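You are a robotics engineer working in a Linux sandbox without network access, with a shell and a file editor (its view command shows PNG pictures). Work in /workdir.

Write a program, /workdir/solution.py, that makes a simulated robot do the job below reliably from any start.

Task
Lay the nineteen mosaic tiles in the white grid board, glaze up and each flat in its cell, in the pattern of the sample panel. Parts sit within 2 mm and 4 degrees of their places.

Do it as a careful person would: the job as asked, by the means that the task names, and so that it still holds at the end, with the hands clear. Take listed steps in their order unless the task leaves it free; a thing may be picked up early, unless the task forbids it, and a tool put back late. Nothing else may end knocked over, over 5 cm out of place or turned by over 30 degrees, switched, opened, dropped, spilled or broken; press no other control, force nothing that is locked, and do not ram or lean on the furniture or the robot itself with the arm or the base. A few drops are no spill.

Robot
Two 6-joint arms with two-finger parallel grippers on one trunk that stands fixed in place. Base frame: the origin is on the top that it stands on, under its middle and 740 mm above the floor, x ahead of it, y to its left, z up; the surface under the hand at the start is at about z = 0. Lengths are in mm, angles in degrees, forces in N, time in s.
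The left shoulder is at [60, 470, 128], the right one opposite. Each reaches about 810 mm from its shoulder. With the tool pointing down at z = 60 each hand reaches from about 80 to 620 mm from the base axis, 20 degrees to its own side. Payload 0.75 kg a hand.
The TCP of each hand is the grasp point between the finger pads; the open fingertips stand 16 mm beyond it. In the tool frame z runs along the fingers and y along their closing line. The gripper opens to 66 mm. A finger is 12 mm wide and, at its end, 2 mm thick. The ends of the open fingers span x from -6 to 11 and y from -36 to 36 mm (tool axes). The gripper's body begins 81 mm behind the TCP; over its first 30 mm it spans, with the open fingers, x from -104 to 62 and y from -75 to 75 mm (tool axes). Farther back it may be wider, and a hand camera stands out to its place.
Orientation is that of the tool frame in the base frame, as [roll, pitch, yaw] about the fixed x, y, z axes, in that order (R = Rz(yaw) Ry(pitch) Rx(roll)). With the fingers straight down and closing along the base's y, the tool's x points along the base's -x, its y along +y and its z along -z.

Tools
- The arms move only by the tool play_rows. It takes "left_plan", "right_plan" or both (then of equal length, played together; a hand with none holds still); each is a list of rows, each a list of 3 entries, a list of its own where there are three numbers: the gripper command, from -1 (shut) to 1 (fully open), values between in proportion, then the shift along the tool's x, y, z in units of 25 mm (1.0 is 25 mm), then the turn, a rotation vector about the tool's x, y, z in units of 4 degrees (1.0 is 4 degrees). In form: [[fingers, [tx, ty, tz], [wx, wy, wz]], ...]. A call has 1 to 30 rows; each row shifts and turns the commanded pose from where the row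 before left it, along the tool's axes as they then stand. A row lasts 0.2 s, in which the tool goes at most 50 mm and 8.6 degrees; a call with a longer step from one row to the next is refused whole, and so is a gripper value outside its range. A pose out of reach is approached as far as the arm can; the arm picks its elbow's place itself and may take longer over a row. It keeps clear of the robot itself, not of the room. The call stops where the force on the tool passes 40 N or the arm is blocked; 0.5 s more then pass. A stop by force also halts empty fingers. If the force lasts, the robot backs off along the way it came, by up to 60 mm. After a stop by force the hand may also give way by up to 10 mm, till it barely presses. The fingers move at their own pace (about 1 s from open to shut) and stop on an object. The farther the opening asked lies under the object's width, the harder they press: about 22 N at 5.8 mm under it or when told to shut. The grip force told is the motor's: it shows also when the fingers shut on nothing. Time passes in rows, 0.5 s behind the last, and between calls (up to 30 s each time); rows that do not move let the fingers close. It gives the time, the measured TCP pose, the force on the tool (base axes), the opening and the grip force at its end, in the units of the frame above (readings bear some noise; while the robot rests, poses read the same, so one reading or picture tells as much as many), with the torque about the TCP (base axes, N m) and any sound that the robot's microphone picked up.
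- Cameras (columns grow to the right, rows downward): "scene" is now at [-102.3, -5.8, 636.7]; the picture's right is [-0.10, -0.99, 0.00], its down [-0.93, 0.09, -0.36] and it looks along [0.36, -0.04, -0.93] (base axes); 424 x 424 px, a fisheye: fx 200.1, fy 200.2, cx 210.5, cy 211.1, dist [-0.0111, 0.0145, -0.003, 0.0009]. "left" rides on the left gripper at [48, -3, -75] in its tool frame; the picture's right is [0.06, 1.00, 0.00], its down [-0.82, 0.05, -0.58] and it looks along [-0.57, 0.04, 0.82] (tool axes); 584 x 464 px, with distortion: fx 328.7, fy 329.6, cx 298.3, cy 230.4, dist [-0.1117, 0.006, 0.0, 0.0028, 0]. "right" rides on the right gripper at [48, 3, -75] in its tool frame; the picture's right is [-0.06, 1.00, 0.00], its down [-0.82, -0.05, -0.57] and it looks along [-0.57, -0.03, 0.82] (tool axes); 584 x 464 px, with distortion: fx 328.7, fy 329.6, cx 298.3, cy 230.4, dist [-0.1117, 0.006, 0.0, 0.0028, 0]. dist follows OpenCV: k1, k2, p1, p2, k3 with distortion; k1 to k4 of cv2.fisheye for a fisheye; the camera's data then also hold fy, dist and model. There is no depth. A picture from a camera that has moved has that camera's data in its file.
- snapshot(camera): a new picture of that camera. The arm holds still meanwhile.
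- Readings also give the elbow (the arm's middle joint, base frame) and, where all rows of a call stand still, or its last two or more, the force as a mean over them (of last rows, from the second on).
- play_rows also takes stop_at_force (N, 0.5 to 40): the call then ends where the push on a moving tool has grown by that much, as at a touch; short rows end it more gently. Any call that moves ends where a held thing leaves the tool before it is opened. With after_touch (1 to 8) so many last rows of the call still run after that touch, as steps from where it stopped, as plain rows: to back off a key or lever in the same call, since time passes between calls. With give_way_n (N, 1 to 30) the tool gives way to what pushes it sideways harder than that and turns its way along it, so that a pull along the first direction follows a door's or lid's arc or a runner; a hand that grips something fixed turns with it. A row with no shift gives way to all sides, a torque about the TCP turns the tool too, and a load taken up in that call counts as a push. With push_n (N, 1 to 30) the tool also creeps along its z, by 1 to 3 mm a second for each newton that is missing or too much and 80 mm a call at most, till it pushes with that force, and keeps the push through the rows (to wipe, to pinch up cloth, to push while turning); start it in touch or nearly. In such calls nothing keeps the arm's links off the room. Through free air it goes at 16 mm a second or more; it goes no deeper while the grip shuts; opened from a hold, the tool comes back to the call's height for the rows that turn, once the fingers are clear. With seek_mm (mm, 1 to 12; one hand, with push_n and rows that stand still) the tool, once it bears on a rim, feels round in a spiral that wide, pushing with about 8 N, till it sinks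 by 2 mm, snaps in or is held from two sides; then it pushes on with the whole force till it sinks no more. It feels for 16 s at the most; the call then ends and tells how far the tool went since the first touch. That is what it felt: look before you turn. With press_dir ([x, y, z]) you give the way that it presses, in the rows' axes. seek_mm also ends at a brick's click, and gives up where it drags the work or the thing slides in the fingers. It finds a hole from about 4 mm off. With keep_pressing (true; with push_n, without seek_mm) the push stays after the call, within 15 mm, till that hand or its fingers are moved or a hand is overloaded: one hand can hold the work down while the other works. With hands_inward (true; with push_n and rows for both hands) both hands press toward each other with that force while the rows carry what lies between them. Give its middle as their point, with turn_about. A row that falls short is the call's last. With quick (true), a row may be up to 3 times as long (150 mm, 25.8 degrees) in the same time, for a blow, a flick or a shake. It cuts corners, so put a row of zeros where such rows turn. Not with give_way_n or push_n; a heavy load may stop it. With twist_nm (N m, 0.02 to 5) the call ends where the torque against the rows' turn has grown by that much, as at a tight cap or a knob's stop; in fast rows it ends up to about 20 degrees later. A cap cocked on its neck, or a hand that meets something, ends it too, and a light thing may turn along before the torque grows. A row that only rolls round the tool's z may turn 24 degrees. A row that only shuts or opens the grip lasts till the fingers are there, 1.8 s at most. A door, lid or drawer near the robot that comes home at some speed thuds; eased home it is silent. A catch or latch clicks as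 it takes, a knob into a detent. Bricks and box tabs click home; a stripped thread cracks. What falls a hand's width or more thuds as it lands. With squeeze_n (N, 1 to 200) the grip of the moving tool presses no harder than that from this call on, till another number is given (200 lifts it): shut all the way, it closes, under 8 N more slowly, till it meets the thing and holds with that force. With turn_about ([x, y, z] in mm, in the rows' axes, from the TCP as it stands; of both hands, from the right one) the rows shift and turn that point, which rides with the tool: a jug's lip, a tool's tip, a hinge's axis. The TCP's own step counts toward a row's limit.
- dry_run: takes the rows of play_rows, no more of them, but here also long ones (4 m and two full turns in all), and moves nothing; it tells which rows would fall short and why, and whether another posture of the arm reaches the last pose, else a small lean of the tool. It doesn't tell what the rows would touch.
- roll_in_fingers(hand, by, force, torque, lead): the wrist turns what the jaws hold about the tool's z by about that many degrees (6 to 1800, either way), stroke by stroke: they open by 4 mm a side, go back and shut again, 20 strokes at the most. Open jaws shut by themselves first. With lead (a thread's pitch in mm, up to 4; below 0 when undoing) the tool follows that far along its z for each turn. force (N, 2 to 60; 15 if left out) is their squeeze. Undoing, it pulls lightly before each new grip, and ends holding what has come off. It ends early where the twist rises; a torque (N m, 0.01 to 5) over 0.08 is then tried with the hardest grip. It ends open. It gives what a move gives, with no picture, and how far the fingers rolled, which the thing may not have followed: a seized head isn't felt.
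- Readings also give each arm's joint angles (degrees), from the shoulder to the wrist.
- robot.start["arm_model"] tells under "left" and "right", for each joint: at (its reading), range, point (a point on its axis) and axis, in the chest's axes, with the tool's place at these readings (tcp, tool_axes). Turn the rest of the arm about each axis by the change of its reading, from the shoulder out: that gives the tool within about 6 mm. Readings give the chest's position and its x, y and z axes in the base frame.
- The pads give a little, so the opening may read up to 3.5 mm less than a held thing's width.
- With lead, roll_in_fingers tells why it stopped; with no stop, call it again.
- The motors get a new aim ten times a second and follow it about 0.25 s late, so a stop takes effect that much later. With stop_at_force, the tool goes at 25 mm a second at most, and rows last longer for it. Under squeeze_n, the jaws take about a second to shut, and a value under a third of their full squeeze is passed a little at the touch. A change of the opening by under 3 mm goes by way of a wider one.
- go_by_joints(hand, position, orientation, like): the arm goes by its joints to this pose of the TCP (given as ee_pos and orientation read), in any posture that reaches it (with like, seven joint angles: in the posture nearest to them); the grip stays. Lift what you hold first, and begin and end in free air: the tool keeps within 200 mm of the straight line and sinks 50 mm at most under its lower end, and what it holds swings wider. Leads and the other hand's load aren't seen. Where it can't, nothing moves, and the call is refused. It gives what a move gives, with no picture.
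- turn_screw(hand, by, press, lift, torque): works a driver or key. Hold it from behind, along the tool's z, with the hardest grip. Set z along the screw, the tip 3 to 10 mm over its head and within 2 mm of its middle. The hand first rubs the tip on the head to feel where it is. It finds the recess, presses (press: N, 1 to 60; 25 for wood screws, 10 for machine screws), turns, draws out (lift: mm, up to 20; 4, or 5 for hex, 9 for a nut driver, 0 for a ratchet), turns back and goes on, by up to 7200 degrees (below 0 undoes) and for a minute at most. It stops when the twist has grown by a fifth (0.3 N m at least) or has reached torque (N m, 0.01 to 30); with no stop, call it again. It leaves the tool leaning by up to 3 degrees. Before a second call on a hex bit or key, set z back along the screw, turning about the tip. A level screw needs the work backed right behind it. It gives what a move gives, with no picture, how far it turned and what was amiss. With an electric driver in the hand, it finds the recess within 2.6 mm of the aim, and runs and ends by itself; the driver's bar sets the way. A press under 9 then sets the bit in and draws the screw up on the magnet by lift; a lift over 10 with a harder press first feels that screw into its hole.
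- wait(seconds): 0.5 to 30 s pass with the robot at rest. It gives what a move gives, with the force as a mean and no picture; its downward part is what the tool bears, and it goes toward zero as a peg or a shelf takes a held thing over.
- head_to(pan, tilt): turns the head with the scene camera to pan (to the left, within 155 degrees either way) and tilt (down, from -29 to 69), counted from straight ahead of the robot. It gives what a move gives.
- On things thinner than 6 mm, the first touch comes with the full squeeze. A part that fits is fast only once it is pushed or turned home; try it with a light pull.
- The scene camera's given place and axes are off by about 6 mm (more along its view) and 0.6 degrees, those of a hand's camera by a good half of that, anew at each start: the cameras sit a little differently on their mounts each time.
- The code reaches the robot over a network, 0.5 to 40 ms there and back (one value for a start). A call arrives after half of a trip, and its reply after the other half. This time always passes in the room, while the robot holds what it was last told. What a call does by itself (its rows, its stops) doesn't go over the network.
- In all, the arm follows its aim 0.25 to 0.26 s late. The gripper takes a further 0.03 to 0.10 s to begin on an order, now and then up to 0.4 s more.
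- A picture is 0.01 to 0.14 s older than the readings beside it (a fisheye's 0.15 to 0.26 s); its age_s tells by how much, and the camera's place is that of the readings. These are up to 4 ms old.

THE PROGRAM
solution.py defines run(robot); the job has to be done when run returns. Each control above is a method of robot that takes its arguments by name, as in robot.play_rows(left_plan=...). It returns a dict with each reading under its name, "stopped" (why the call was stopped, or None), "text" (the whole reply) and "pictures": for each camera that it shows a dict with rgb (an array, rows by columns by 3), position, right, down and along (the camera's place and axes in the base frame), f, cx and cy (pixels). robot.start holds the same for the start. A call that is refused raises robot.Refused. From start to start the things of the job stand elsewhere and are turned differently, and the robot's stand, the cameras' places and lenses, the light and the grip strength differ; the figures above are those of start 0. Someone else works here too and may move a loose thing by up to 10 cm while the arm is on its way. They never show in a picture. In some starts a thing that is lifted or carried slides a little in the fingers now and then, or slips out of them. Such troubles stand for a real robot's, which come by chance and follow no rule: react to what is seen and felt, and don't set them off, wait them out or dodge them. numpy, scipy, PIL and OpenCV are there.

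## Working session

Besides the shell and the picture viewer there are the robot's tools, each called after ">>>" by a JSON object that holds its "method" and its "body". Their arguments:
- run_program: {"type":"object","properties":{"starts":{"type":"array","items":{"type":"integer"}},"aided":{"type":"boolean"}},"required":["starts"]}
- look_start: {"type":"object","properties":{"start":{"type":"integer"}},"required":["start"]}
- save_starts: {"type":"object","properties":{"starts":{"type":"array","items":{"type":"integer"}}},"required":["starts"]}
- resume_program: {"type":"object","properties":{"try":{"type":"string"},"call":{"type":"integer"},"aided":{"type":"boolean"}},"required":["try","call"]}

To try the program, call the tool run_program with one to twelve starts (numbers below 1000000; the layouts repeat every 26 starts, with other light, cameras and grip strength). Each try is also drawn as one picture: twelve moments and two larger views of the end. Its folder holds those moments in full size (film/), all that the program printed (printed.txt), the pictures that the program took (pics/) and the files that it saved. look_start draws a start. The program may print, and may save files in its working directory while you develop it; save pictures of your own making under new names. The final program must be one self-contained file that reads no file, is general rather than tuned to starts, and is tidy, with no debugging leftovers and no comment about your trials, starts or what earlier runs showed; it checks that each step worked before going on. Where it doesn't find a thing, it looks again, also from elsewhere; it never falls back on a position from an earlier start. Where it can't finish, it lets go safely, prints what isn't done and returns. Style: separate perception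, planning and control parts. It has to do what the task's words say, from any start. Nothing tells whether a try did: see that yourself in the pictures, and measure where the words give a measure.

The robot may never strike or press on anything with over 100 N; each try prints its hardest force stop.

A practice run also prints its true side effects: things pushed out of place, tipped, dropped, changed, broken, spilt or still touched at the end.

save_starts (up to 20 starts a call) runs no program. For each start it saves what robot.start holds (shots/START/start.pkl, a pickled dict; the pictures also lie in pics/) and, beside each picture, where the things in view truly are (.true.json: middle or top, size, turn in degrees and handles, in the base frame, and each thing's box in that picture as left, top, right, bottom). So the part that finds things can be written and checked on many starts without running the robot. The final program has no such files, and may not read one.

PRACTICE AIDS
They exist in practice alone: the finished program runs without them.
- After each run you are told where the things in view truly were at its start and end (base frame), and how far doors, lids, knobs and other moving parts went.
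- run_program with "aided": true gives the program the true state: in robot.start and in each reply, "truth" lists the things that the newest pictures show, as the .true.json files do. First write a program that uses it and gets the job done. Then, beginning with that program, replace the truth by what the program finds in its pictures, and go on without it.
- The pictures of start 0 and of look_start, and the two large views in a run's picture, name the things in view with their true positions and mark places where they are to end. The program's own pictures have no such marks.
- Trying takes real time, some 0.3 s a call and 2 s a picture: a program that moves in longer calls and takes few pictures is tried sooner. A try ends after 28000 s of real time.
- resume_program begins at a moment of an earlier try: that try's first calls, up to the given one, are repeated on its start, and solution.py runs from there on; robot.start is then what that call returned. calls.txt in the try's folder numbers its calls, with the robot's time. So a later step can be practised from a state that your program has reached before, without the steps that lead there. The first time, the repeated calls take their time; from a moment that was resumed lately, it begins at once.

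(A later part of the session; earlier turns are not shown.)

```bash
cd /workdir && cat src/a_geometry.py src/b1_camera.py
```

```text
import itertools
from collections import Counter
from dataclasses import dataclass, field, replace
from functools import cached_property

import cv2
import numpy as np
from scipy.optimize import least_squares
from scipy.spatial.distance import cdist
from scipy.spatial.transform import Rotation

# ======================================================================
# Geometry. Lengths are in mm, angles in radians, poses are 4 x 4 matrices.
# ======================================================================

DEG = np.pi / 180
SIDES = ("left", "right")


def pose(position=(0, 0, 0), rotation=None):
    result = np.eye(4)
    result[:3, 3] = position
    if rotation is not None:
        result[:3, :3] = rotation
    return result


def turn(axis, angle):
    """The pose that turns about the x, y or z axis (0, 1 or 2)."""
    i, j = (axis + 1) % 3, (axis + 2) % 3
    result = np.eye(4)
    result[i, i] = result[j, j] = np.cos(angle)
    result[j, i] = np.sin(angle)
    result[i, j] = -result[j, i]
    return result


def shift(x=0.0, y=0.0, z=0.0):
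    return pose((x, y, z))


def inverse(frame):
    return pose(-frame[:3, :3].T @ frame[:3, 3], frame[:3, :3].T)


def apply(frame, points):
    return np.asarray(points, float) @ frame[:3, :3].T + frame[:3, 3]


def motion(vector):
    """The pose of a shift (first three numbers) and a rotation vector (last three)."""
    return pose(vector[:3], cv2.Rodrigues(np.array(vector[3:], float))[0])


def rotation_vector(rotation):
    return Rotation.from_matrix(rotation[:3, :3]).as_rotvec()


def difference(target, origin):
    """Shift and rotation vector, in the outer axes, that lead from origin to target."""
    return np.r_[target[:3, 3] - origin[:3, 3], rotation_vector(target[:3, :3] @ origin[:3, :3].T)]


def wrap(angle, period=2 * np.pi):
    return (angle + period / 2) % period - period / 2


def unit(vectors):
    return vectors / (np.linalg.norm(vectors, axis=-1, keepdims=True) + 1e-12)


def yaw_of(frame):
    return np.arctan2(-frame[0, 1], frame[1, 1])


def tilt_of(frame):
    return np.arccos(min(1.0, abs(frame[2, 2])))


def tool_down(position, yaw, pitch=0.0):
    """A tool that points down, its camera facing along yaw; pitch lifts the camera."""
    return pose(position) @ turn(2, yaw) @ turn(1, np.pi + pitch)


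class Kinematics:
    """Closed-form model of one arm: waist, shoulder, elbow and a three-joint wrist."""

    UPPER, ELBOW_OFFSET, FOREARM, HAND = 300.0, 60.0, 300.0, 199.7
    LOW = np.array([-170, -98, 28, -80, 14, -166]) * DEG
    HIGH = np.array([170, 66, 170, 80, 120, 166]) * DEG

    def __init__(self, shoulder):
        self.shoulder = np.array(shoulder, float)

    def forward(self, q):
        return (pose(self.shoulder) @ turn(2, q[0]) @ turn(1, q[1])
                @ shift(self.ELBOW_OFFSET, 0, self.UPPER) @ turn(1, q[2] - np.pi / 2)
                @ shift(self.FOREARM) @ turn(0, q[3]) @ turn(1, q[4]) @ turn(0, q[5])
                @ shift(self.HAND) @ turn(1, np.pi / 2))

    def joints(self, tool):
        """Joint angles for a tool pose; the arm is stretched if the pose is too far."""
        wrist = tool[:3, 3] - self.HAND * tool[:3, 2] - self.shoulder
        radius, span = np.hypot(wrist[0], wrist[1]), np.linalg.norm(wrist)
        upper = np.hypot(self.UPPER, self.ELBOW_OFFSET)
        bend = (upper ** 2 + span ** 2 - self.FOREARM ** 2) / (2 * upper * span)
        lean = np.arctan2(radius, wrist[2]) - np.arccos(np.clip(bend, -1, 1))
        waist = np.arctan2(wrist[1], wrist[0])
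        shoulder = lean - np.arctan2(self.ELBOW_OFFSET, self.UPPER)
        forearm = np.arctan2(radius - upper * np.sin(lean), wrist[2] - upper * np.cos(lean))
        w = (turn(2, waist) @ turn(1, forearm - np.pi / 2)).T[:3, :3] @ (tool @ turn(1, -np.pi / 2))[:3, :3]
        return np.array([waist, shoulder, forearm - shoulder, np.arctan2(w[1, 0], -w[2, 0]),
                         np.arccos(np.clip(w[0, 0], -1, 1)), np.arctan2(w[0, 1], w[0, 2])])

    def leeway(self, q):
        """How far the joint that is nearest to its limit can still turn."""
        return min((q - self.LOW).min(), (self.HIGH - q).min())

    def jacobian(self, q, point):
        """Motion of a point of the tool, and the tool's turn, for each joint."""
        at = self.forward(q) @ point
        return np.column_stack([difference(self.forward(q + 1e-5 * e) @ point, at) / 1e-5 for e in np.eye(6)])

    def levers(self, q):
        """Level distances (m) from the shoulder, elbow and wrist to the tool."""
        hand = self.HAND * (np.cos(q[4]) * np.sin(q[1] + q[2]) + np.sin(q[4]) * np.cos(q[3]) * np.cos(q[1] + q[2]))
        forearm = self.FOREARM * np.sin(q[1] + q[2])
        upper = self.UPPER * np.sin(q[1]) + self.ELBOW_OFFSET * np.cos(q[1])
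        return np.array([upper, forearm, hand]) / 1000

    def error(self, q, terms):
        """True minus read joint angles, from six offsets and the give of three joints under gravity."""
        upper, forearm, hand = self.levers(q)
        give = terms[6:] * [upper + 0.6 * forearm + 0.3 * hand, forearm + 0.5 * hand, hand]
        return terms[:6] + [0, give[0], give[1], 0, give[2], 0]

    def polar(self, tool):
        """Azimuth, radius and height about the shoulder, and the tool's yaw from that azimuth."""
        x, y, _ = tool[:3, 3] - self.shoulder
        azimuth, roll = np.arctan2(y, x), self.joints(tool)[5]
        return np.array([azimuth, np.hypot(x, y), tool[2, 3], wrap(yaw_of(tool) - azimuth + roll) - roll])

    def from_polar(self, azimuth, radius, z, yaw):
        return shift(*self.shoulder[:2]) @ turn(2, azimuth) @ shift(radius, 0, z) @ turn(2, yaw)

    def sweep(self, start, end, step, angle_step=6 * DEG):
        """Poses from start to end on a spiral about the shoulder, without winding the wrist up."""
        a, b = self.polar(start), self.polar(end)
        lean_a, lean_b = (turn(2, -yaw_of(t))[:3, :3] @ t[:3, :3] for t in (start, end))
        lean = rotation_vector(lean_b @ lean_a.T)
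        d = b - a
        length = np.linalg.norm([d[0] * max(a[1], b[1]), d[1], d[2]])
        angle = np.hypot(max(abs(d[0] + d[3]), abs(d[3])), np.linalg.norm(lean))
        count = int(1.2 * max(length / step, angle / angle_step)) + 1
        shares = np.arange(1, count + 1) / count
        return [self.from_polar(*(a + t * d)) @ motion(np.r_[0, 0, 0, t * lean]) @ pose(rotation=lean_a)
                for t in shares - 0.1 * np.sin(2 * np.pi * shares)]

    def elbow(self, q):
        return apply(pose(self.shoulder) @ turn(2, q[0]) @ turn(1, q[1]), (0, 0, self.UPPER))


# ======================================================================
# Perception: pictures and the fitting of edge models to them
# ======================================================================

class View:
    """A picture with its lens and the pose of its camera; cast is the camera's tint on white things."""

    def __init__(self, picture, cast=1.0):
        self.rgb = np.ascontiguousarray(np.divide(picture["rgb"], cast), dtype=np.float32)
        self.smooth = cv2.GaussianBlur(self.rgb, (0, 0), 0.7)
        self.height, self.width = self.rgb.shape[:2]
        self.focal = np.array([picture["f"], picture.get("fy", picture["f"])])
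        self.centre = np.array([picture["cx"], picture["cy"]])
        self.fisheye = picture.get("model") == "fisheye"
        self.distortion = np.array(picture.get("dist", np.zeros(5)), float)
        u, _, v = np.linalg.svd(np.column_stack([picture[k] for k in ("right", "down", "along")]))
        self.camera = pose(picture["position"], u @ v)
        self.hidden = np.zeros((self.height, self.width), np.uint8)

    def pixels(self, points):
        """Pixels of points that are given in the camera's own frame."""
        x, y, z = points[..., 0], points[..., 1], points[..., 2]
        if self.fisheye:
            radius = np.hypot(x, y) + 1e-9
            angle = np.arctan2(radius, z)
            scale = angle * np.polyval(np.r_[self.distortion[::-1], 1], angle ** 2) / radius
            return np.stack([x * scale, y * scale], -1) * self.focal + self.centre
        k1, k2, p1, p2, k3 = self.distortion
        x, y = x / np.maximum(z, 1.0), y / np.maximum(z, 1.0)
        r2 = np.minimum(x * x + y * y, 2.5)
        scale = 1 + r2 * (k1 + r2 * (k2 + r2 * k3))
        bent = np.stack([x * scale + 2 * p1 * x * y + p2 * (r2 + 2 * x * x),
                         y * scale + p1 * (r2 + 2 * y * y) + 2 * p2 * x * y], -1)
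        return bent * self.focal + self.centre

    def project(self, points, frame=np.eye(4)):
        return self.pixels(apply(inverse(self.camera) @ frame, points))

    def rays(self, pixels):
        """Directions, in the base frame, in which pixels look."""
        matrix = np.array([[self.focal[0], 0, self.centre[0]], [0, self.focal[1], self.centre[1]], [0, 0, 1]])
        undistort = cv2.fisheye.undistortPoints if self.fisheye else cv2.undistortPoints
        flat = undistort(np.array(pixels, float).reshape(-1, 1, 2), matrix, self.distortion)[:, 0]
        return unit(np.c_[flat, np.ones(len(flat))]) @ self.camera[:3, :3].T

    def onto_level(self, pixels, z):
        rays, eye = self.rays(pixels), self.camera[:3, 3]
        return eye + rays * ((z - eye[2]) / np.minimum(rays[:, 2], -0.05))[:, None]

    def sample(self, pixels, image=None, border=cv2.BORDER_REPLICATE):
        image = self.smooth if image is None else image
        grid = np.clip(pixels, -9999, 9999).astype(np.float32)
        grid = grid.reshape(-1, grid.shape[-2], 2)
        values = cv2.remap(image, grid[..., 0], grid[..., 1], cv2.INTER_LINEAR, borderMode=border)
        return values.reshape(pixels.shape[:-1] + image.shape[2:])

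    def sees(self, pixels, hidden=None):
        hidden = self.hidden if hidden is None else hidden
        column, row = np.round(np.clip(pixels, -9999, 9999)).astype(int).reshape(-1, 2).T
        inside = (column > 2) & (row > 2) & (column < self.width - 3) & (row < self.height - 3)
        free = hidden[np.clip(row, 0, self.height - 1), np.clip(column, 0, self.width - 1)] == 0
        return (inside & free).reshape(pixels.shape[:-1])

    def hide(self, outline, frame, margin, mask=None):
        """Marks the picture of a convex body as hidden."""
        mask = self.hidden if mask is None else mask
        points = apply(inverse(self.camera) @ frame, outline)
        if points[:, 2].min() > 5:
            hull = cv2.convexHull(np.round(np.clip(self.pixels(points), -4000, 4000)).astype(np.int32))
            cv2.fillConvexPoly(mask, hull, 1)
            if margin:
                cv2.polylines(mask, [hull], True, 1, 2 * margin)


STEP, FALL, BAND, RISE = range(4)
GREY = (1 / 3, 1 / 3, 1 / 3)


@dataclass
class Edges:
    """Points on the edges of a model. Going outward the picture changes in any way (STEP), loses
    a tint (FALL), turns brighter (RISE), or lacks the tint from the inner to the outer point (BAND)."""
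    inner: np.ndarray
    outer: np.ndarray
    along: np.ndarray
    outward: np.ndarray
    kind: np.ndarray
    tint: np.ndarray
    label: np.ndarray
    slack: np.ndarray

    @classmethod
    def of(cls, inner, along, outward, kind, outer=None, tint=GREY, label=0, slack=0.0):
        count = len(inner)
        rows = [np.broadcast_to(a, (count, 3)) for a in (inner, inner if outer is None else outer, along, outward)]
        return cls(*rows, np.broadcast_to(kind, count), np.broadcast_to(tint, (count, 3)),
                   np.broadcast_to(label, count), np.broadcast_to(slack, count))

    @classmethod
    def join(cls, parts):
        return cls(*(np.concatenate(column) for column in zip(*(vars(p).values() for p in parts))))

    def __getitem__(self, index):
        return Edges(*(column[index] for column in vars(self).values()))

    def __len__(self):
        return len(self.inner)

    def moved(self, frame):
        rotation = frame[:3, :3].T
        return Edges(apply(frame, self.inner), apply(frame, self.outer), self.along @ rotation,
                     self.outward @ rotation, self.kind, self.tint, self.label, self.slack)


@dataclass(eq=False)
class Fit:
    frame: np.ndarray
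    edges: Edges
    support: np.ndarray
    covariance: np.ndarray

    @property
    def score(self):
        return float(self.support.mean()) if len(self.support) else 0.0


def edge_response(view, frame, edges, reach):
    """For each edge point: its pixel, its outward normal, and how well the picture shows that
    kind of edge at each offset along the normal."""
    at = view.project(edges.inner, frame)
    tangent = unit(view.project(edges.inner + edges.along, frame) - at)
    normal = tangent[:, ::-1] * [1, -1]
    normal *= np.sign(np.sum(normal * (view.project(edges.inner + edges.outward, frame) - at), 1))[:, None]
    band = np.clip(np.sum(normal * (view.project(edges.outer, frame) - at), 1), 0, 30)
    offsets = np.arange(-reach, reach + 0.01, 0.5)

    def slope(start):
        across = at[:, None] + normal[:, None] * (start[:, None] + np.arange(-reach - 1, reach + 1.01, 0.5))[..., None]
        colours = np.mean([view.sample(across + k * tangent[:, None]) for k in (-2, 0, 2)], 0)
        return colours[:, 4:] - colours[:, :-4], (colours[:, 4:] + colours[:, :-4]) / 2

    spread = np.where(edges.kind == BAND, np.maximum(2.6 - band, 0) / 2, 0)
    change, level = slope(-spread)
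    fall = -np.sum(change * edges.tint[:, None], 2) / (level.mean(2) + 30)
    chroma = change - level * (change.sum(2) / (level.sum(2) + 1))[..., None]
    step = np.sqrt(np.mean(change ** 2 + 3 * chroma ** 2, 2)) / (level.mean(2) + 30)
    change, level = slope(band + spread)
    rise = change.mean(2) / (level.mean(2) + 30)
    fall, rise = np.maximum(fall, 0), np.maximum(rise, 0)
    kind = edges.kind[:, None]
    dark_band = 0.7 * np.sqrt(fall * rise) + 0.25 * fall + 0.05 * rise
    strength = np.select([kind == STEP, kind == FALL, kind == BAND], [step, fall, dark_band], rise)
    return at, normal, offsets, strength


def best_offsets(offsets, strength, width):
    """The most likely peak of each response, and how distinct it is (0 to 1)."""
    peak = np.zeros_like(strength, bool)
    peak[:, 1:-1] = (strength[:, 1:-1] >= strength[:, :-2]) & (strength[:, 1:-1] > strength[:, 2:])
    liked = peak * np.sqrt(strength) * np.exp(-0.5 * (offsets / width) ** 2)
    rows, k = np.arange(len(strength)), np.clip(liked.argmax(1), 1, len(offsets) - 2)
    before, top, after = (strength[rows, k + d] for d in (-1, 0, 1))
    fine = np.clip(0.5 * (before - after) / np.minimum(before - 2 * top + after, -1e-9), -0.5, 0.5)
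    return offsets[k] + 0.5 * fine, peak[rows, k] * top ** 2 / (top ** 2 + 0.04 ** 2)


def fit_model(view, model, frame, spread, reaches, prior=None, pivot=np.eye(4)):
    """Moves a model so that its edges lie on the picture's. model(frame) gives the visible edges;
    spread holds the standard deviations of the prior pose, about the pivot in the model's frame."""
    prior = frame if prior is None else prior
    stiffness = np.diag(1 / np.square(spread))
    covariance = np.linalg.inv(stiffness)
    for reach in reaches:
        edges = model(frame)
        if len(edges) < 4:
            return Fit(frame, edges, np.zeros(len(edges)), covariance)
        at, normal, offsets, strength = edge_response(view, frame, edges, reach)
        offset, clarity = best_offsets(offsets, strength, 0.7 * reach)
        wanted = np.sum(at * normal, 1) + offset
        local = apply(inverse(pivot), edges.inner)
        frame = frame @ pivot
        slopes = np.column_stack([np.sum((view.project(local, frame @ motion(e * h)) - at) * normal, 1) / h
                                  for e, h in zip(np.eye(6), [0.01] * 3 + [1e-4] * 3)])
        noise = np.hypot(1.0, edges.slack * np.linalg.norm(slopes[:, :3], axis=1))
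        for scale in np.geomspace(max(reach / 2, 1.0), max(reach / 8, 0.8), 4):
            residual = wanted - np.sum(view.project(local, frame) * normal, 1)
            weight = clarity / (1 + (residual / (scale * noise)) ** 2) ** 1.5 / noise ** 2
            pull = inverse(frame) @ prior @ pivot
            covariance = np.linalg.inv(slopes.T @ (slopes * weight[:, None]) + stiffness)
            frame = frame @ motion(covariance @ (slopes.T @ (weight * residual)
                                                 + stiffness @ np.r_[pull[:3, 3], rotation_vector(pull)]))
        residual = wanted - np.sum(view.project(local, frame) * normal, 1)
        frame = frame @ inverse(pivot)
    return Fit(frame, edges, clarity * np.exp(-0.5 * (residual / (1.2 * noise)) ** 2), covariance)
```

```bash
cd /workdir && cat src/b2_models.py src/b3_search.py
```

```text
# ======================================================================
# Perception: the shapes of the fingers, a tile and the grid board
# ======================================================================

FINGERTIP = np.array([4.4, 0.0, 16.0])      # middle of the fingers' ends, in the tool's frame
FINGERTIP_WIDTH = 10.0
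FINGER_BACK = np.array([0.225, 0.38, -1.0])  # the edges of a finger, from its end toward the hand
FINGER_PALM = np.array([-0.335, 0.085, -1.0])

TILE_RADIUS = 25.5                           # middle to flat side
TILE_THICKNESS = 10.5                        # a tile's frame lies in the middle of its glazed top
GLAZE_DEPTH = 2.3
GLAZE_ROUNDING = 2.2
GLAZES = {"white": GREY, "green": (0.12, 0.62, 0.26), "blue": (0.06, 0.33, 0.61), "orange": (0.6, 0.35, 0.05)}

PITCH = 55.2                                 # the board's frame lies on the floor of its middle cell
BOARD_HALF = np.array([150.0, 140.0])
BOARD_FLOOR = 16.0
RIB = np.array([[-1.7, 0.0], [-0.5, 3.6], [0.5, 3.6], [1.7, 0.0]])

FLATS = np.array([[np.cos(a), np.sin(a), 0] for a in np.arange(6) * 60 * DEG])
UP = np.array([0.0, 0.0, 1.0])
CELLS = np.array([a * FLATS[0] + b * FLATS[1] for a in range(-2, 3) for b in range(-2, 3) if abs(a + b) <= 2]) * PITCH
NEIGHBOURS = [[next((j for j, other in enumerate(CELLS) if np.linalg.norm(cell + PITCH * flat - other) < 1), None)
               for flat in FLATS] for cell in CELLS]


def hexagon(radius, z=0.0):
    return (FLATS + np.roll(FLATS, 1, 0)) * radius * 2 / 3 + z * UP


TILE_BODY = np.r_[hexagon(TILE_RADIUS), hexagon(TILE_RADIUS, -TILE_THICKNESS)]


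def seat(cell):
    """Pose, in the board's frame, of a tile that lies in a cell."""
    return pose(CELLS[cell] + TILE_THICKNESS * UP)


def finger_corners(width, sign):
    half = FINGERTIP_WIDTH / 2
    return FINGERTIP + [half, sign * width / 2, 0], FINGERTIP + [-half, sign * width / 2, 0]


def finger_edges(width):
    parts, steps = [], (np.arange(8)[:, None] + 0.7) / 8.4
    for sign in (-1, 1):
        mirror = np.array([1, sign, 1])
        front, rear = finger_corners(width, sign)
        for start, run, outward in ((front + [0, 0.2 * sign, 0], 20 * FINGER_BACK, (1, 1, 0)),
                                    (front - [1, 0, 0], rear - front + [2, 0, 0], (0, -1, 0)),
                                    (rear, 25 * FINGER_PALM, (-1, -1, 0))):
            parts.append(Edges.of(start + steps * run * mirror, unit(run * mirror), mirror * outward, RISE))
    return Edges.join(parts)


def finger_outline(width, sign):
    mirror = np.array([1, sign, 1])
    front, rear = finger_corners(width, sign)
    back = np.array([0, 20, 40, 60, 80])[:, None]
    return np.r_[front + back * FINGER_BACK * mirror, rear + back * FINGER_PALM * mirror,
                 [rear + [-20, sign * 45, -75]]]


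def tile_edges(eye, colour, near_kind, count=7, slack=0.0):
    """The outline of a tile as seen from a point in its frame. A brown side that faces the eye shows
    as a BAND on the table, by its foot (RISE) in the air, and by its top (FALL) in the board."""
    side = np.repeat(np.arange(6), count)
    normal = FLATS[side]
    along = np.cross(UP, normal)
    rim = np.tile(np.linspace(-11, 11, count), 6)[:, None] * along + normal * TILE_RADIUS
    beyond = normal @ eye - TILE_RADIUS
    slant = np.arctan2(np.maximum(-beyond, 0), eye[2] + GLAZE_DEPTH)[:, None]
    top = rim - normal * GLAZE_ROUNDING * (1 - np.cos(slant)) + UP * (GLAZE_ROUNDING * np.sin(slant) - GLAZE_DEPTH)
    foot = rim - UP * TILE_THICKNESS
    inner = np.where(beyond[:, None] > 0, foot, top) if near_kind == RISE else top
    far_kind, tint = STEP, GLAZES[colour]
    if near_kind == FALL and colour != "white":
        far_kind, tint = FALL, 1.4 * unit(np.subtract(tint, GREY))
    return Edges.of(inner, along, normal, np.where(beyond > 0.06 * eye[2], near_kind, far_kind), foot, tint, side, slack)


def rib_edges(eye, taken):
    """The ribs that have no tile beside them, as dark bands seen from a point in the board's frame."""
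    ribs = np.array([(i, k) for i in range(len(CELLS)) for k, j in enumerate(NEIGHBOURS[i])
                     if (j is None or j > i) and i not in taken and j not in taken], int).reshape(-1, 2)
    cell, side = np.repeat(ribs, 4, 0).T
    normal = FLATS[side]
    along = np.cross(UP, normal)
    middle = CELLS[cell] + normal * PITCH / 2 + along * np.tile([-9, -3, 3, 9], len(ribs))[:, None]
    bearing = (RIB[:, 0] - np.sum((eye - middle) * normal, 1)[:, None]) / (eye[2] - RIB[:, 1])
    first, last = RIB[bearing.argmin(1)], RIB[bearing.argmax(1)]
    return Edges.of(middle + normal * first[:, :1] + UP * first[:, 1:], along, normal, BAND,
                    middle + normal * last[:, :1] + UP * last[:, 1:], label=-1)


def rim_edges():
    parts = []
    for axis, sign in itertools.product((0, 1), (-1, 1)):
        outward, along = sign * np.eye(3)[axis], np.eye(3)[1 - axis]
        points = outward * (BOARD_HALF[axis] - 0.4) + np.linspace(-130, 130, 18)[:, None] * along
        parts.append(Edges.of(points, along, outward, STEP, label=-2, slack=0.8))
    return Edges.join(parts)


def board_edges(view, frame, laid, doubtful=()):
    """The visible edges of the board with its tiles (laid maps cells to colours)."""
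    eye = apply(inverse(frame), view.camera[:3, 3])
    covered = view.hidden.copy()
    for cell in [*laid, *doubtful]:
        view.hide(TILE_BODY, frame @ seat(cell), 3, covered)
    low = Edges.join([rib_edges(eye, {*laid, *doubtful}), rim_edges()])
    parts = [low[view.sees(view.project(low.inner, frame), covered) & view.sees(view.project(low.outer, frame), covered)]]
    for cell, colour in laid.items():
        rim = tile_edges(eye - seat(cell)[:3, 3], colour, FALL, 4, 0.35).moved(seat(cell))
        rim.label = np.full(len(rim), cell)
        parts.append(rim[view.sees(view.project(rim.inner, frame))])
    edges = Edges.join(parts)
    return edges[apply(inverse(view.camera) @ frame, edges.inner)[:, 2] > 30]


def fit_board(view, frame, laid, spread, reaches, doubtful=(), pivot=np.eye(4), prior=None):
    return fit_model(view, lambda f: board_edges(view, f, laid, doubtful), frame, spread, reaches, prior, pivot)


def fit_tile(view, frame, colour, spread, reaches, near_kind=BAND, pivot=np.eye(4)):
    def model(f):
        edges = tile_edges(apply(inverse(f), view.camera[:3, 3]), colour, near_kind)
        return edges[view.sees(view.project(edges.inner, f))]
    return fit_model(view, model, frame, spread, reaches, pivot=pivot)


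def fit_fingers(view, tool, width, spread=5.0):
    """Where the tool truly is in a hand camera's picture; the cameras sit loosely on their mounts."""
    edges = finger_edges(width)
    starts = [tool @ shift(0, y, z) for y, z in ((0, 0), (-4, 0), (4, 0), (0, -6), (0, 6))]
    fits = [fit_model(view, lambda f: edges, start, [spread] * 3 + [0.002] * 3, (20, 10, 5, 3), tool) for start in starts]
    return max(fits, key=lambda fit: fit.score)


def hide_fingers(view, tool, width, margin=5):
    for sign in (-1, 1):
        view.hide(finger_outline(width, sign), tool, margin)


# ======================================================================
# Perception: finding the board, the sample panel and the loose tiles
# ======================================================================

PANEL = shift(z=146) @ turn(2, -90 * DEG) @ turn(0, 65 * DEG)   # the pattern's middle over the table
PANEL_BOX = np.array([[-158, -175, -200], [158, 190, 6]])
TILE_LEVEL = 18.0                                               # rough height of a loose tile's top
LEANING = 9 * DEG
STEEPEST = 37 * DEG                                             # at which a tile can lean on a batt
BATT_HEIGHT = 15.0
# How a tile can come to rest at a cell, relative to its seat: in it, with one side on a rib, or askew on all ribs.
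RESTS = [np.eye(4),
         *(motion(np.r_[reach * way + 2.6 * UP, 5.6 * DEG * np.cross(way, UP)])
           for reach in (1.7, 3.7) for way in np.r_[FLATS, unit(hexagon(1))]),
         *(shift(z=5) @ turn(2, yaw * DEG) for yaw in (-16, -8, 8, 16))]


@dataclass(eq=False)
class Tile:
    frame: np.ndarray
    colour: str
    distance: float                                             # from the camera that saw it
    clutter: np.ndarray = field(default_factory=lambda: np.zeros((0, 3)))   # points, in its frame, of what is beside it
    setbacks: list = field(default_factory=list)                # tool poses of the grips that failed
    in_cell: bool = False                                       # seen from two sides to lie in or on a cell

    @property
    def place(self):
        return self.frame[:3, 3]

    def update(self, sighting, better=True):
        """Takes a better sighting's pose. White doesn't replace a colour, since it may be glare."""
        if better:
            self.frame, self.distance, self.clutter = sighting.frame, sighting.distance, sighting.clutter
        if sighting.colour != "white":
            self.colour = sighting.colour

    def neighbours(self, frames):
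        return [frame for frame in frames if frame is not self.frame and np.linalg.norm(frame[:2, 3] - self.place[:2]) < 80]


def contrast(view):
    """Near 1 where a line or a border runs through the picture, near 0 on plain surfaces."""
    logs = np.log(view.rgb + 20)
    variance = cv2.GaussianBlur(logs ** 2, (0, 0), 0.9) - cv2.GaussianBlur(logs, (0, 0), 0.9) ** 2
    return np.tanh(np.sqrt(np.maximum(variance, 0).mean(2)) / 0.1)


def lattice_pattern():
    """Points on the joints of the nineteen hexagons, and points inside them."""
    joints = np.array([cell + flat * PITCH / 2 + np.cross(UP, flat) * along
                       for cell in CELLS for flat in FLATS for along in (-8, 8)])
    return np.unique(joints.round(1) + 0.0, axis=0), np.concatenate([CELLS + 8 * flat for flat in FLATS[::2]])


def best_place(view, lines, plain, corners, yaws, step=3.0):
    """The place and yaw on the table at which a pattern of lines and plain spots shows best."""
    points = np.r_[lines, plain]
    weights = np.r_[np.full(len(lines), 1 / len(lines)), np.full(len(plain), -1 / len(plain))]
    heights = np.round(points[:, 2] / 2) * 2
    margin = int(np.linalg.norm(points[:, :2], axis=1).max() / step) + 2
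    rows, columns = ((np.subtract(corners[1], corners[0])) / step).astype(int)
    grid = np.dstack(np.mgrid[-margin:rows + margin, -margin:columns + margin]) * step + corners[0]
    image = contrast(view)
    plans = {z: view.sample(view.project(np.dstack([grid, np.full(grid.shape[:2], z)])), image) for z in set(heights)}
    best = -np.inf, None
    for yaw in yaws:
        cells = np.round(apply(turn(2, yaw), points)[:, :2] / step).astype(int) + margin
        score = sum(np.float32(w) * plans[z][i:i + rows, j:j + columns] for w, z, (i, j) in zip(weights, heights, cells))
        if score.max() > best[0]:
            i, j = np.unravel_index(score.argmax(), score.shape)
            best = float(score.max()), shift(*grid[i + margin, j + margin]) @ turn(2, yaw)
    return best


def find_board(view, yaws):
    """The board's rough pose in the scene camera's picture, or None."""
    joints, inside = lattice_pattern()
    signs = np.array(list(itertools.product((-1, 1), (-1, 1), (0,))))
    margins = np.concatenate([signs * spot for spot in ((105, 115, 0), (132, 120, 0), (132, 85, 0))])
    lines, plain = np.r_[joints, rim_edges().inner[::2]], np.r_[inside, margins]
    score, frame = best_place(view, lines + (BOARD_FLOOR + 2) * UP, plain + BOARD_FLOOR * UP,
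                              ((130, -320), (600, 320)), yaws)
    return frame @ shift(z=BOARD_FLOOR) if score > 0.2 else None


def has_moved(board, before, limit):
    change = difference(board, before)
    return np.hypot(*change[:2]) > limit or abs(change[5]) > 4 * DEG


def find_panel(view):
    """The pose of the sample panel's pattern in the scene camera's picture, or None."""
    joints, inside = lattice_pattern()
    score, frame = best_place(view, apply(PANEL, joints), apply(PANEL, inside),
                              ((380, -380), (760, 380)), np.arange(-24, 25, 2) * DEG)
    return frame @ PANEL if score > 0.2 else None


def table_reach(view, outward, nearest, across):
    """How far the table reaches along an axis: to the line at which the colour changes most."""
    distances = np.arange(nearest, 900, 2.5)
    lines = distances[:, None, None] * outward + np.linspace(*across, 60)[:, None] * np.abs(outward)[[1, 0, 2]]
    logs = np.log(view.sample(view.project(lines)) + 20)
    return distances[4 + np.linalg.norm(np.median(logs[8:] - logs[:-8], 1), axis=1).argmax()]


def find_table(view):
    """The table's far, left and right edges, as the two corners of a rectangle."""
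    x, y, _ = np.eye(3)
    return np.array([[-np.inf, -table_reach(view, -y, 500, (0, 650))],
                     [table_reach(view, x, 620, (-500, 550)), table_reach(view, y, 500, (0, 650))]])


def face_colour(view, frame, radius=13):
    pixels = view.project(np.r_[hexagon(radius), hexagon(radius / 2), [np.zeros(3)]], frame)
    seen = view.sees(pixels)
    return np.median(view.sample(pixels)[seen if seen.any() else ~seen], 0)


def glaze_of(colour):
    """Names a glaze by its hue. Strong glare can make any of them look white."""
    red, green, blue = colour
    if red > 1.55 * green:
        return "orange"
    if blue > 1.035 * max(red, green):
        return "blue"
    return "green" if green > 1.08 * red else "white"


def read_pattern(view, panel):
    """The glaze of each cell of the sample panel."""
    colours = np.array([face_colour(view, panel @ pose(cell)) for cell in CELLS])
    white = colours[colours.min(1).argmax()]
    return ["white" if min(colour) > 0.66 else glaze_of(colour) for colour in colours / white]


def plain_patches(view):
    """Outlines, in pixels, of even and convex patches of about a tile's size."""
    logs = np.log(cv2.GaussianBlur(view.rgb, (0, 0), 1.0) + 20)
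    grey = logs.mean(2, keepdims=True)
    channels = np.dstack([grey, 1.5 * (logs - grey)])
    slope = np.sqrt(np.sum(cv2.Sobel(channels, -1, 1, 0) ** 2 + cv2.Sobel(channels, -1, 0, 1) ** 2, 2)) / 8
    for limit in (0.05, 0.032, 0.02, 0.013, 0.009):
        even = cv2.morphologyEx(((slope < limit) & (view.hidden == 0)).astype(np.uint8), cv2.MORPH_OPEN, np.ones((5, 5)))
        contours, tree = cv2.findContours(even, cv2.RETR_CCOMP, cv2.CHAIN_APPROX_SIMPLE)
        for contour, links in zip(contours, tree[0] if contours else ()):
            area, hull = cv2.contourArea(contour), cv2.convexHull(contour)
            if links[3] < 0 and area > 150 and area > 0.8 * cv2.contourArea(hull):
                outline = hull[:, 0].astype(float)
                outline += 3 * unit(outline - outline.mean(0))
                if 800 < cv2.contourArea(view.onto_level(outline, TILE_LEVEL)[:, :2].astype(np.float32)) < 4200:
                    yield outline


def tile_guesses(view, outline):
    """Poses of a tile with this outline: lying flat, and the two ways of leaning."""
    ground = cv2.convexHull(view.onto_level(outline, TILE_LEVEL)[:, :2].astype(np.float32))[:, 0]
    moments = cv2.moments(ground)
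    middle = np.array([moments["m10"], moments["m01"]]) / moments["m00"]
    spreads, axes = np.linalg.eigh(np.array([[moments["mu20"], moments["mu11"]], [moments["mu11"], moments["mu02"]]]))
    stretch = axes * np.sqrt(spreads / moments["m00"]) @ axes.T / (0.527 * TILE_RADIUS)
    angles = np.arange(72) * 5 * DEG
    extent = ((ground - middle) @ np.linalg.inv(stretch) @ [np.cos(angles), np.sin(angles)]).max(0)
    flat = pose((*middle, TILE_LEVEL)) @ turn(2, np.angle(-extent @ np.exp(6j * angles)) / 6)
    corners = hexagon(TILE_RADIUS)
    shown = np.c_[(corners @ flat[:3, :3].T)[:, :2] @ stretch + middle, np.full(6, TILE_LEVEL)]
    shown = apply(inverse(view.camera), shown)
    _, turns, _, _ = cv2.solvePnPGeneric(corners, shown[:, :2] / shown[:, 2:], np.eye(3), None, flags=cv2.SOLVEPNP_IPPE)
    leaning = [pose(flat[:3, 3], view.camera[:3, :3] @ cv2.Rodrigues(t)[0]) for t in turns]
    return flat, [frame for frame in leaning if frame[2, 2] > np.cos(50 * DEG)]


def levelled(frame):
    return pose(frame[:3, 3]) @ turn(2, yaw_of(frame))


def best_tile_fit(view, guesses, colour, spread):
    """Fits a loose tile, which lies flat unless leaning explains its outline clearly better."""
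    scale = view.focal[0] / np.linalg.norm(guesses[0][:3, 3] - view.camera[:3, 3])
    reaches = np.geomspace(max(1.5 * spread * scale, 5), 3, 5)
    flat = fit_tile(view, levelled(guesses[0]), colour, [8, 8, 8, 1.2 * DEG, 1.2 * DEG, 0.3], reaches)
    free = max((fit_tile(view, guess, colour, [8, 8, 8, 0.25, 0.25, 0.3], reaches) for guess in guesses),
               key=lambda fit: fit.score)
    if tilt_of(free.frame) > STEEPEST and is_tile(flat):
        return flat
    if tilt_of(free.frame) < LEANING:
        flat = max(flat, fit_tile(view, levelled(free.frame), colour, [8, 8, 8, 1.2 * DEG, 1.2 * DEG, 0.3], (4, 3, 3)),
                   key=lambda fit: fit.score)
        return flat if free.score < flat.score + 0.12 else free
    return flat if free.score < flat.score + 0.04 else free


def is_tile(fit):
    sides = [fit.support[fit.edges.label == side] for side in range(6)]
    clear = sum(len(side) >= 3 and side.mean() > 0.45 for side in sides)
    return fit.score > 0.62 and clear >= 5 and tilt_of(fit.frame) < 48 * DEG and -8 < fit.frame[2, 3] < 55


def clutter_beside(view, frame):
    """Points, in the frame of a tile on the table, of a batt or the board beside it; they are paler than the table."""
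    if tilt_of(frame) > LEANING or frame[2, 3] > TILE_LEVEL + 1:
        return np.zeros((0, 3))
    grid = np.dstack([*np.mgrid[-22:23, -22:23] * 2.5, np.full((45, 45), BATT_HEIGHT - TILE_THICKNESS)])
    covered, pixels = view.hidden.copy(), view.project(grid, frame)
    view.hide(TILE_BODY, frame, 2, covered)
    seen = view.sees(pixels, covered)
    red, light, _ = np.moveaxis(np.log(view.sample(pixels) + 10), 2, 0)
    hue = light - red
    pale = seen & (light > np.percentile(light[seen], 55) + 0.14) & (hue > np.percentile(hue[seen], 50) + 0.05)
    pale &= hue > np.percentile(hue[seen & (light >= np.percentile(light[seen], 97))], 50) - 0.05
    _, patches = cv2.connectedComponents(pale.astype(np.uint8))
    points = grid[pale & (np.bincount(patches.ravel())[patches] > 30) & (np.linalg.norm(grid, axis=2) < 47)]
    return np.concatenate([points - depth * UP for depth in (0, 5, 10)])


def describe(view, frame):
    distance = np.linalg.norm(frame[:3, 3] - view.camera[:3, 3])
    return Tile(frame, glaze_of(face_colour(view, frame)), distance, clutter_beside(view, frame))


def find_tiles(view, wanted):
    """The tiles in a hand camera's picture, as far as wanted(pose, colour) asks for them."""
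    found = []
    for outline in plain_patches(view):
        flat, leaning = tile_guesses(view, outline)
        place = flat[:3, 3]
        near = [fit for fit in found if np.linalg.norm(fit.frame[:2, 3] - place[:2]) < 22]
        if np.linalg.norm(place - view.camera[:3, 3]) > 520 or any(fit.score > 0.85 for fit in near):
            continue
        colour = glaze_of(face_colour(view, flat))
        if not wanted(flat, colour):
            continue
        fit = best_tile_fit(view, [flat] + leaning, colour, 3)
        if is_tile(fit) and wanted(fit.frame, colour) and all(fit.score > other.score for other in near):
            found = [other for other in found if other not in near] + [fit]
    return [describe(view, fit.frame) for fit in found]


def refit_tile(view, frame, colour, spread):
    """Fits a loose tile near a known pose; None if it isn't there."""
    fit = best_tile_fit(view, [frame], colour, spread)
    return fit.frame if is_tile(fit) and np.linalg.norm(fit.frame[:3, 3] - frame[:3, 3]) < 3 * spread + 3 else None


def fit_held(view, tool, held, colour, fresh):
    """Pose of the tile in the fingers, or None. The fingers square it up but let it slide and swing;
    once seen, it is taken to have moved only as far as the picture clearly shows."""
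    pivot = turn(2, np.arctan2(-held[1, 0], held[1, 1]))

    def attempt(start, spread, reaches):
        frame = tool @ held @ pivot @ start @ inverse(pivot)
        return fit_tile(view, frame, colour, np.multiply(spread, [1, 1, 1, DEG, DEG, DEG]), reaches, RISE, pivot)

    fit = kept = attempt(np.eye(4), [0.5, 0.15, 0.7, 0.3, 1.0, 0.3] if fresh else [0.03] * 6, (8, 5, 3, 3) if fresh else (3,))
    slid = [shift(z=z) for z in (0, -3, -6, 3)], [0.1, 0.05, 3, 0.1, 0.3, 0.1], (6, 4, 3)
    swung = ([pose(slide) @ turn(1, swing) for slide in ((0, 0, 0), (-6, 0, 0), (6, 0, 0), (0, 0, -4))
              for swing in (0, -0.25, 0.25, -0.5, 0.5)], [3, 3, 3, 6, 6, 2.3], (14, 8, 5, 3, 3))
    for starts, spread, reaches in (slid, swung):
        if fit.score < (0.75 if fresh else 0.41):
            rival = max((attempt(start, spread, reaches) for start in starts), key=lambda fit: fit.score)
            fit = rival if rival.score > fit.score + (0.14 if fresh else 0.25) else fit
    trace('held fit', round(kept.score, 2), round(fit.score, 2), len(fit.edges))
    if fit.score < (0.58 if fresh else 0.33) or len(fit.edges) < 24:
        return None
    return held if fit is kept and not fresh else inverse(tool) @ fit.frame


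def locate_board(view, guess, laid, radius, doubtful=(), sure=False):
    """The board's exact pose, searched for within a radius of a guess; or None. Unless the guess
    is sure, the picture must not fit better with the board moved by a whole cell."""
    def attempt(start, rough):
        scale = view.focal[0] / (view.camera[2, 3] - BOARD_FLOOR) / 1.3
        spread = [rough] * 3 + [rough * 0.003 + 0.01] * 3
        reaches = np.geomspace(max(rough * scale, 4), 3, 5 if rough > 3 else 2)
        return fit_board(view, start, laid, spread, reaches, doubtful, pivot)

    def merit(fit):
        return (fit.support.sum() + 3) / (len(fit.edges) + 10)

    pivot = pose(apply(inverse(guess), view.onto_level([view.centre], BOARD_FLOOR)[0]) * [1, 1, 0])
    fit = attempt(guess, 5)
    if fit.score < 0.8 or radius > 15:
        starts = [cell * 0.26 for cell in CELLS if np.linalg.norm(cell) * 0.26 <= max(radius, 15)]
        fit = max([fit] + [attempt(guess @ pose(start), 11) for start in starts], key=merit)
    for _ in range(3):
        rival = max((attempt(fit.frame @ pose(PITCH * flat), 1) for flat in FLATS), key=merit)
        if sure or merit(rival) < merit(fit) + 0.02:
            break
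        fit = rival
    fit = attempt(fit.frame, 2)
    offset = np.linalg.norm((fit.frame @ pivot)[:3, 3] - (guess @ pivot)[:3, 3])
    trace('board fit', round(fit.score, 2), len(fit.edges), 'rival', round(merit(rival) - merit(fit), 2), 'offset', round(offset, 1))
    return fit if fit.score > 0.62 and len(fit.edges) > (40 if offset > 4 else 22) and offset < radius + 10 else None


def cell_taken_for(view, board, laid, frame, colour):
    """The cell, empty or with its tile laid, that looks like a loose tile in this pose; or None."""
    eye, corners = apply(inverse(board), view.camera[:3, 3]), apply(inverse(board) @ frame, hexagon(TILE_RADIUS))
    for cell, middle in enumerate(CELLS):
        level = TILE_THICKNESS if cell in laid else 4.0
        hits = eye + (corners - eye) * (eye[2] - level) / (eye[2] - corners[:, 2:])
        if cdist(hits, middle + hexagon(TILE_RADIUS, level)).min(1).mean() < 8.5 and colour in ("white", laid.get(cell)):
            return cell
    return None


def parallax(eye, place):
    """How far a point at a place seems to shift over the ground for each mm that it is raised."""
    return (place - eye)[:2] / (eye - place)[2]


def glaze_in(sights, cell):
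    """The glaze that the pictures show in a cell; white only if they all do."""
    glazes = [glaze_of(face_colour(view, board @ seat(cell))) for view, board in sights]
    return next((glaze for glaze in glazes if glaze != "white"), "white")


def shows_far_ribs(view, board, cell):
    """Whether the dark ribs on a cell's far side show, which a tile in it would hide."""
    slope = parallax(apply(inverse(board), view.camera[:3, 3]), seat(cell)[:3, 3])
    far = FLATS[np.argsort(FLATS[:, :2] @ slope)[-2:]]
    ribs = [CELLS[cell] + flat * (PITCH / 2 - 1.2) + 1.5 * UP + np.cross(UP, flat) * along
            for flat in far for along in np.linspace(-9, 9, 5)]
    pixels = view.project(ribs, board)
    dark = view.sample(pixels).mean(1) < 0.7 * face_colour(view, board @ seat(cell)).mean()
    return dark[view.sees(pixels)].sum() >= view.sees(pixels).sum() / 2


def seating(sights, cell, colour, doubt=0.0):
    """The pose of a tile relative to its seat, from pictures with the board's pose in each; None if
    no tile is near it. To count as seated it must fit so better, by the doubt, than resting on a rib."""
    def rated(rest):
        places = [board @ seat(cell) @ rest for _, board in sights]
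        fits = [fit_tile(view, place, colour, [1, 1, 0.1, 0.004, 0.004, 0.05], (4, 3), FALL)
                for (view, _), place in zip(sights, places)]
        slips = np.array([difference(inverse(place) @ fit.frame, np.eye(4)) for place, fit in zip(places, fits)])
        merit = np.mean([fit.score * (len(fit.edges) > 28) for fit in fits]) - 0.02 * np.sum(slips[:, :2] ** 2)
        return merit + doubt * (not is_seated(rest)), rest @ motion(slips.mean(0))

    if glaze_in(sights, cell) == "white" and all(shows_far_ribs(view, board, cell) for view, board in sights):
        return None
    merit, offset = max(map(rated, RESTS), key=lambda rating: rating[0])
    trace('merit', round(merit, 2), round(rated(RESTS[0])[0], 2))
    return offset if merit > 0.58 else None


def is_seated(offset):
    return offset is not None and offset[2, 3] < 1


def calibrate(sightings, board):
    """Each arm's joint errors, and the board's pose, from sightings of the board. A sighting is
    (side, kinematics, joints as read, pose of the tool in the board's frame)."""
    joint_spread = np.array([1.5, 0.8, 0.8, 3.0, 1.2, 3.0, 1.0, 1.0, 1.0]) * DEG
    spread = np.r_[joint_spread, joint_spread, 10, 10, 1.2 * DEG]
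    noise = np.array([0.6] * 3 + [0.2 * DEG] * 3)

    def unpack(scaled):
        values = scaled * spread
        return dict(zip(SIDES, values[:18].reshape(2, 9))), board @ shift(*values[18:20]) @ turn(2, values[20])

    def residuals(scaled):
        errors, frame = unpack(scaled)
        return np.r_[np.ravel([difference(frame @ tool, kin.forward(q + kin.error(q, errors[side]))) / noise
                               for side, kin, q, tool in sightings]), scaled]

    result = least_squares(residuals, np.zeros(len(spread)), loss="soft_l1", f_scale=2.0, xtol=1e-4, ftol=1e-4)
    return (*unpack(result.x), np.abs(result.fun[:-len(spread)]).max())
```

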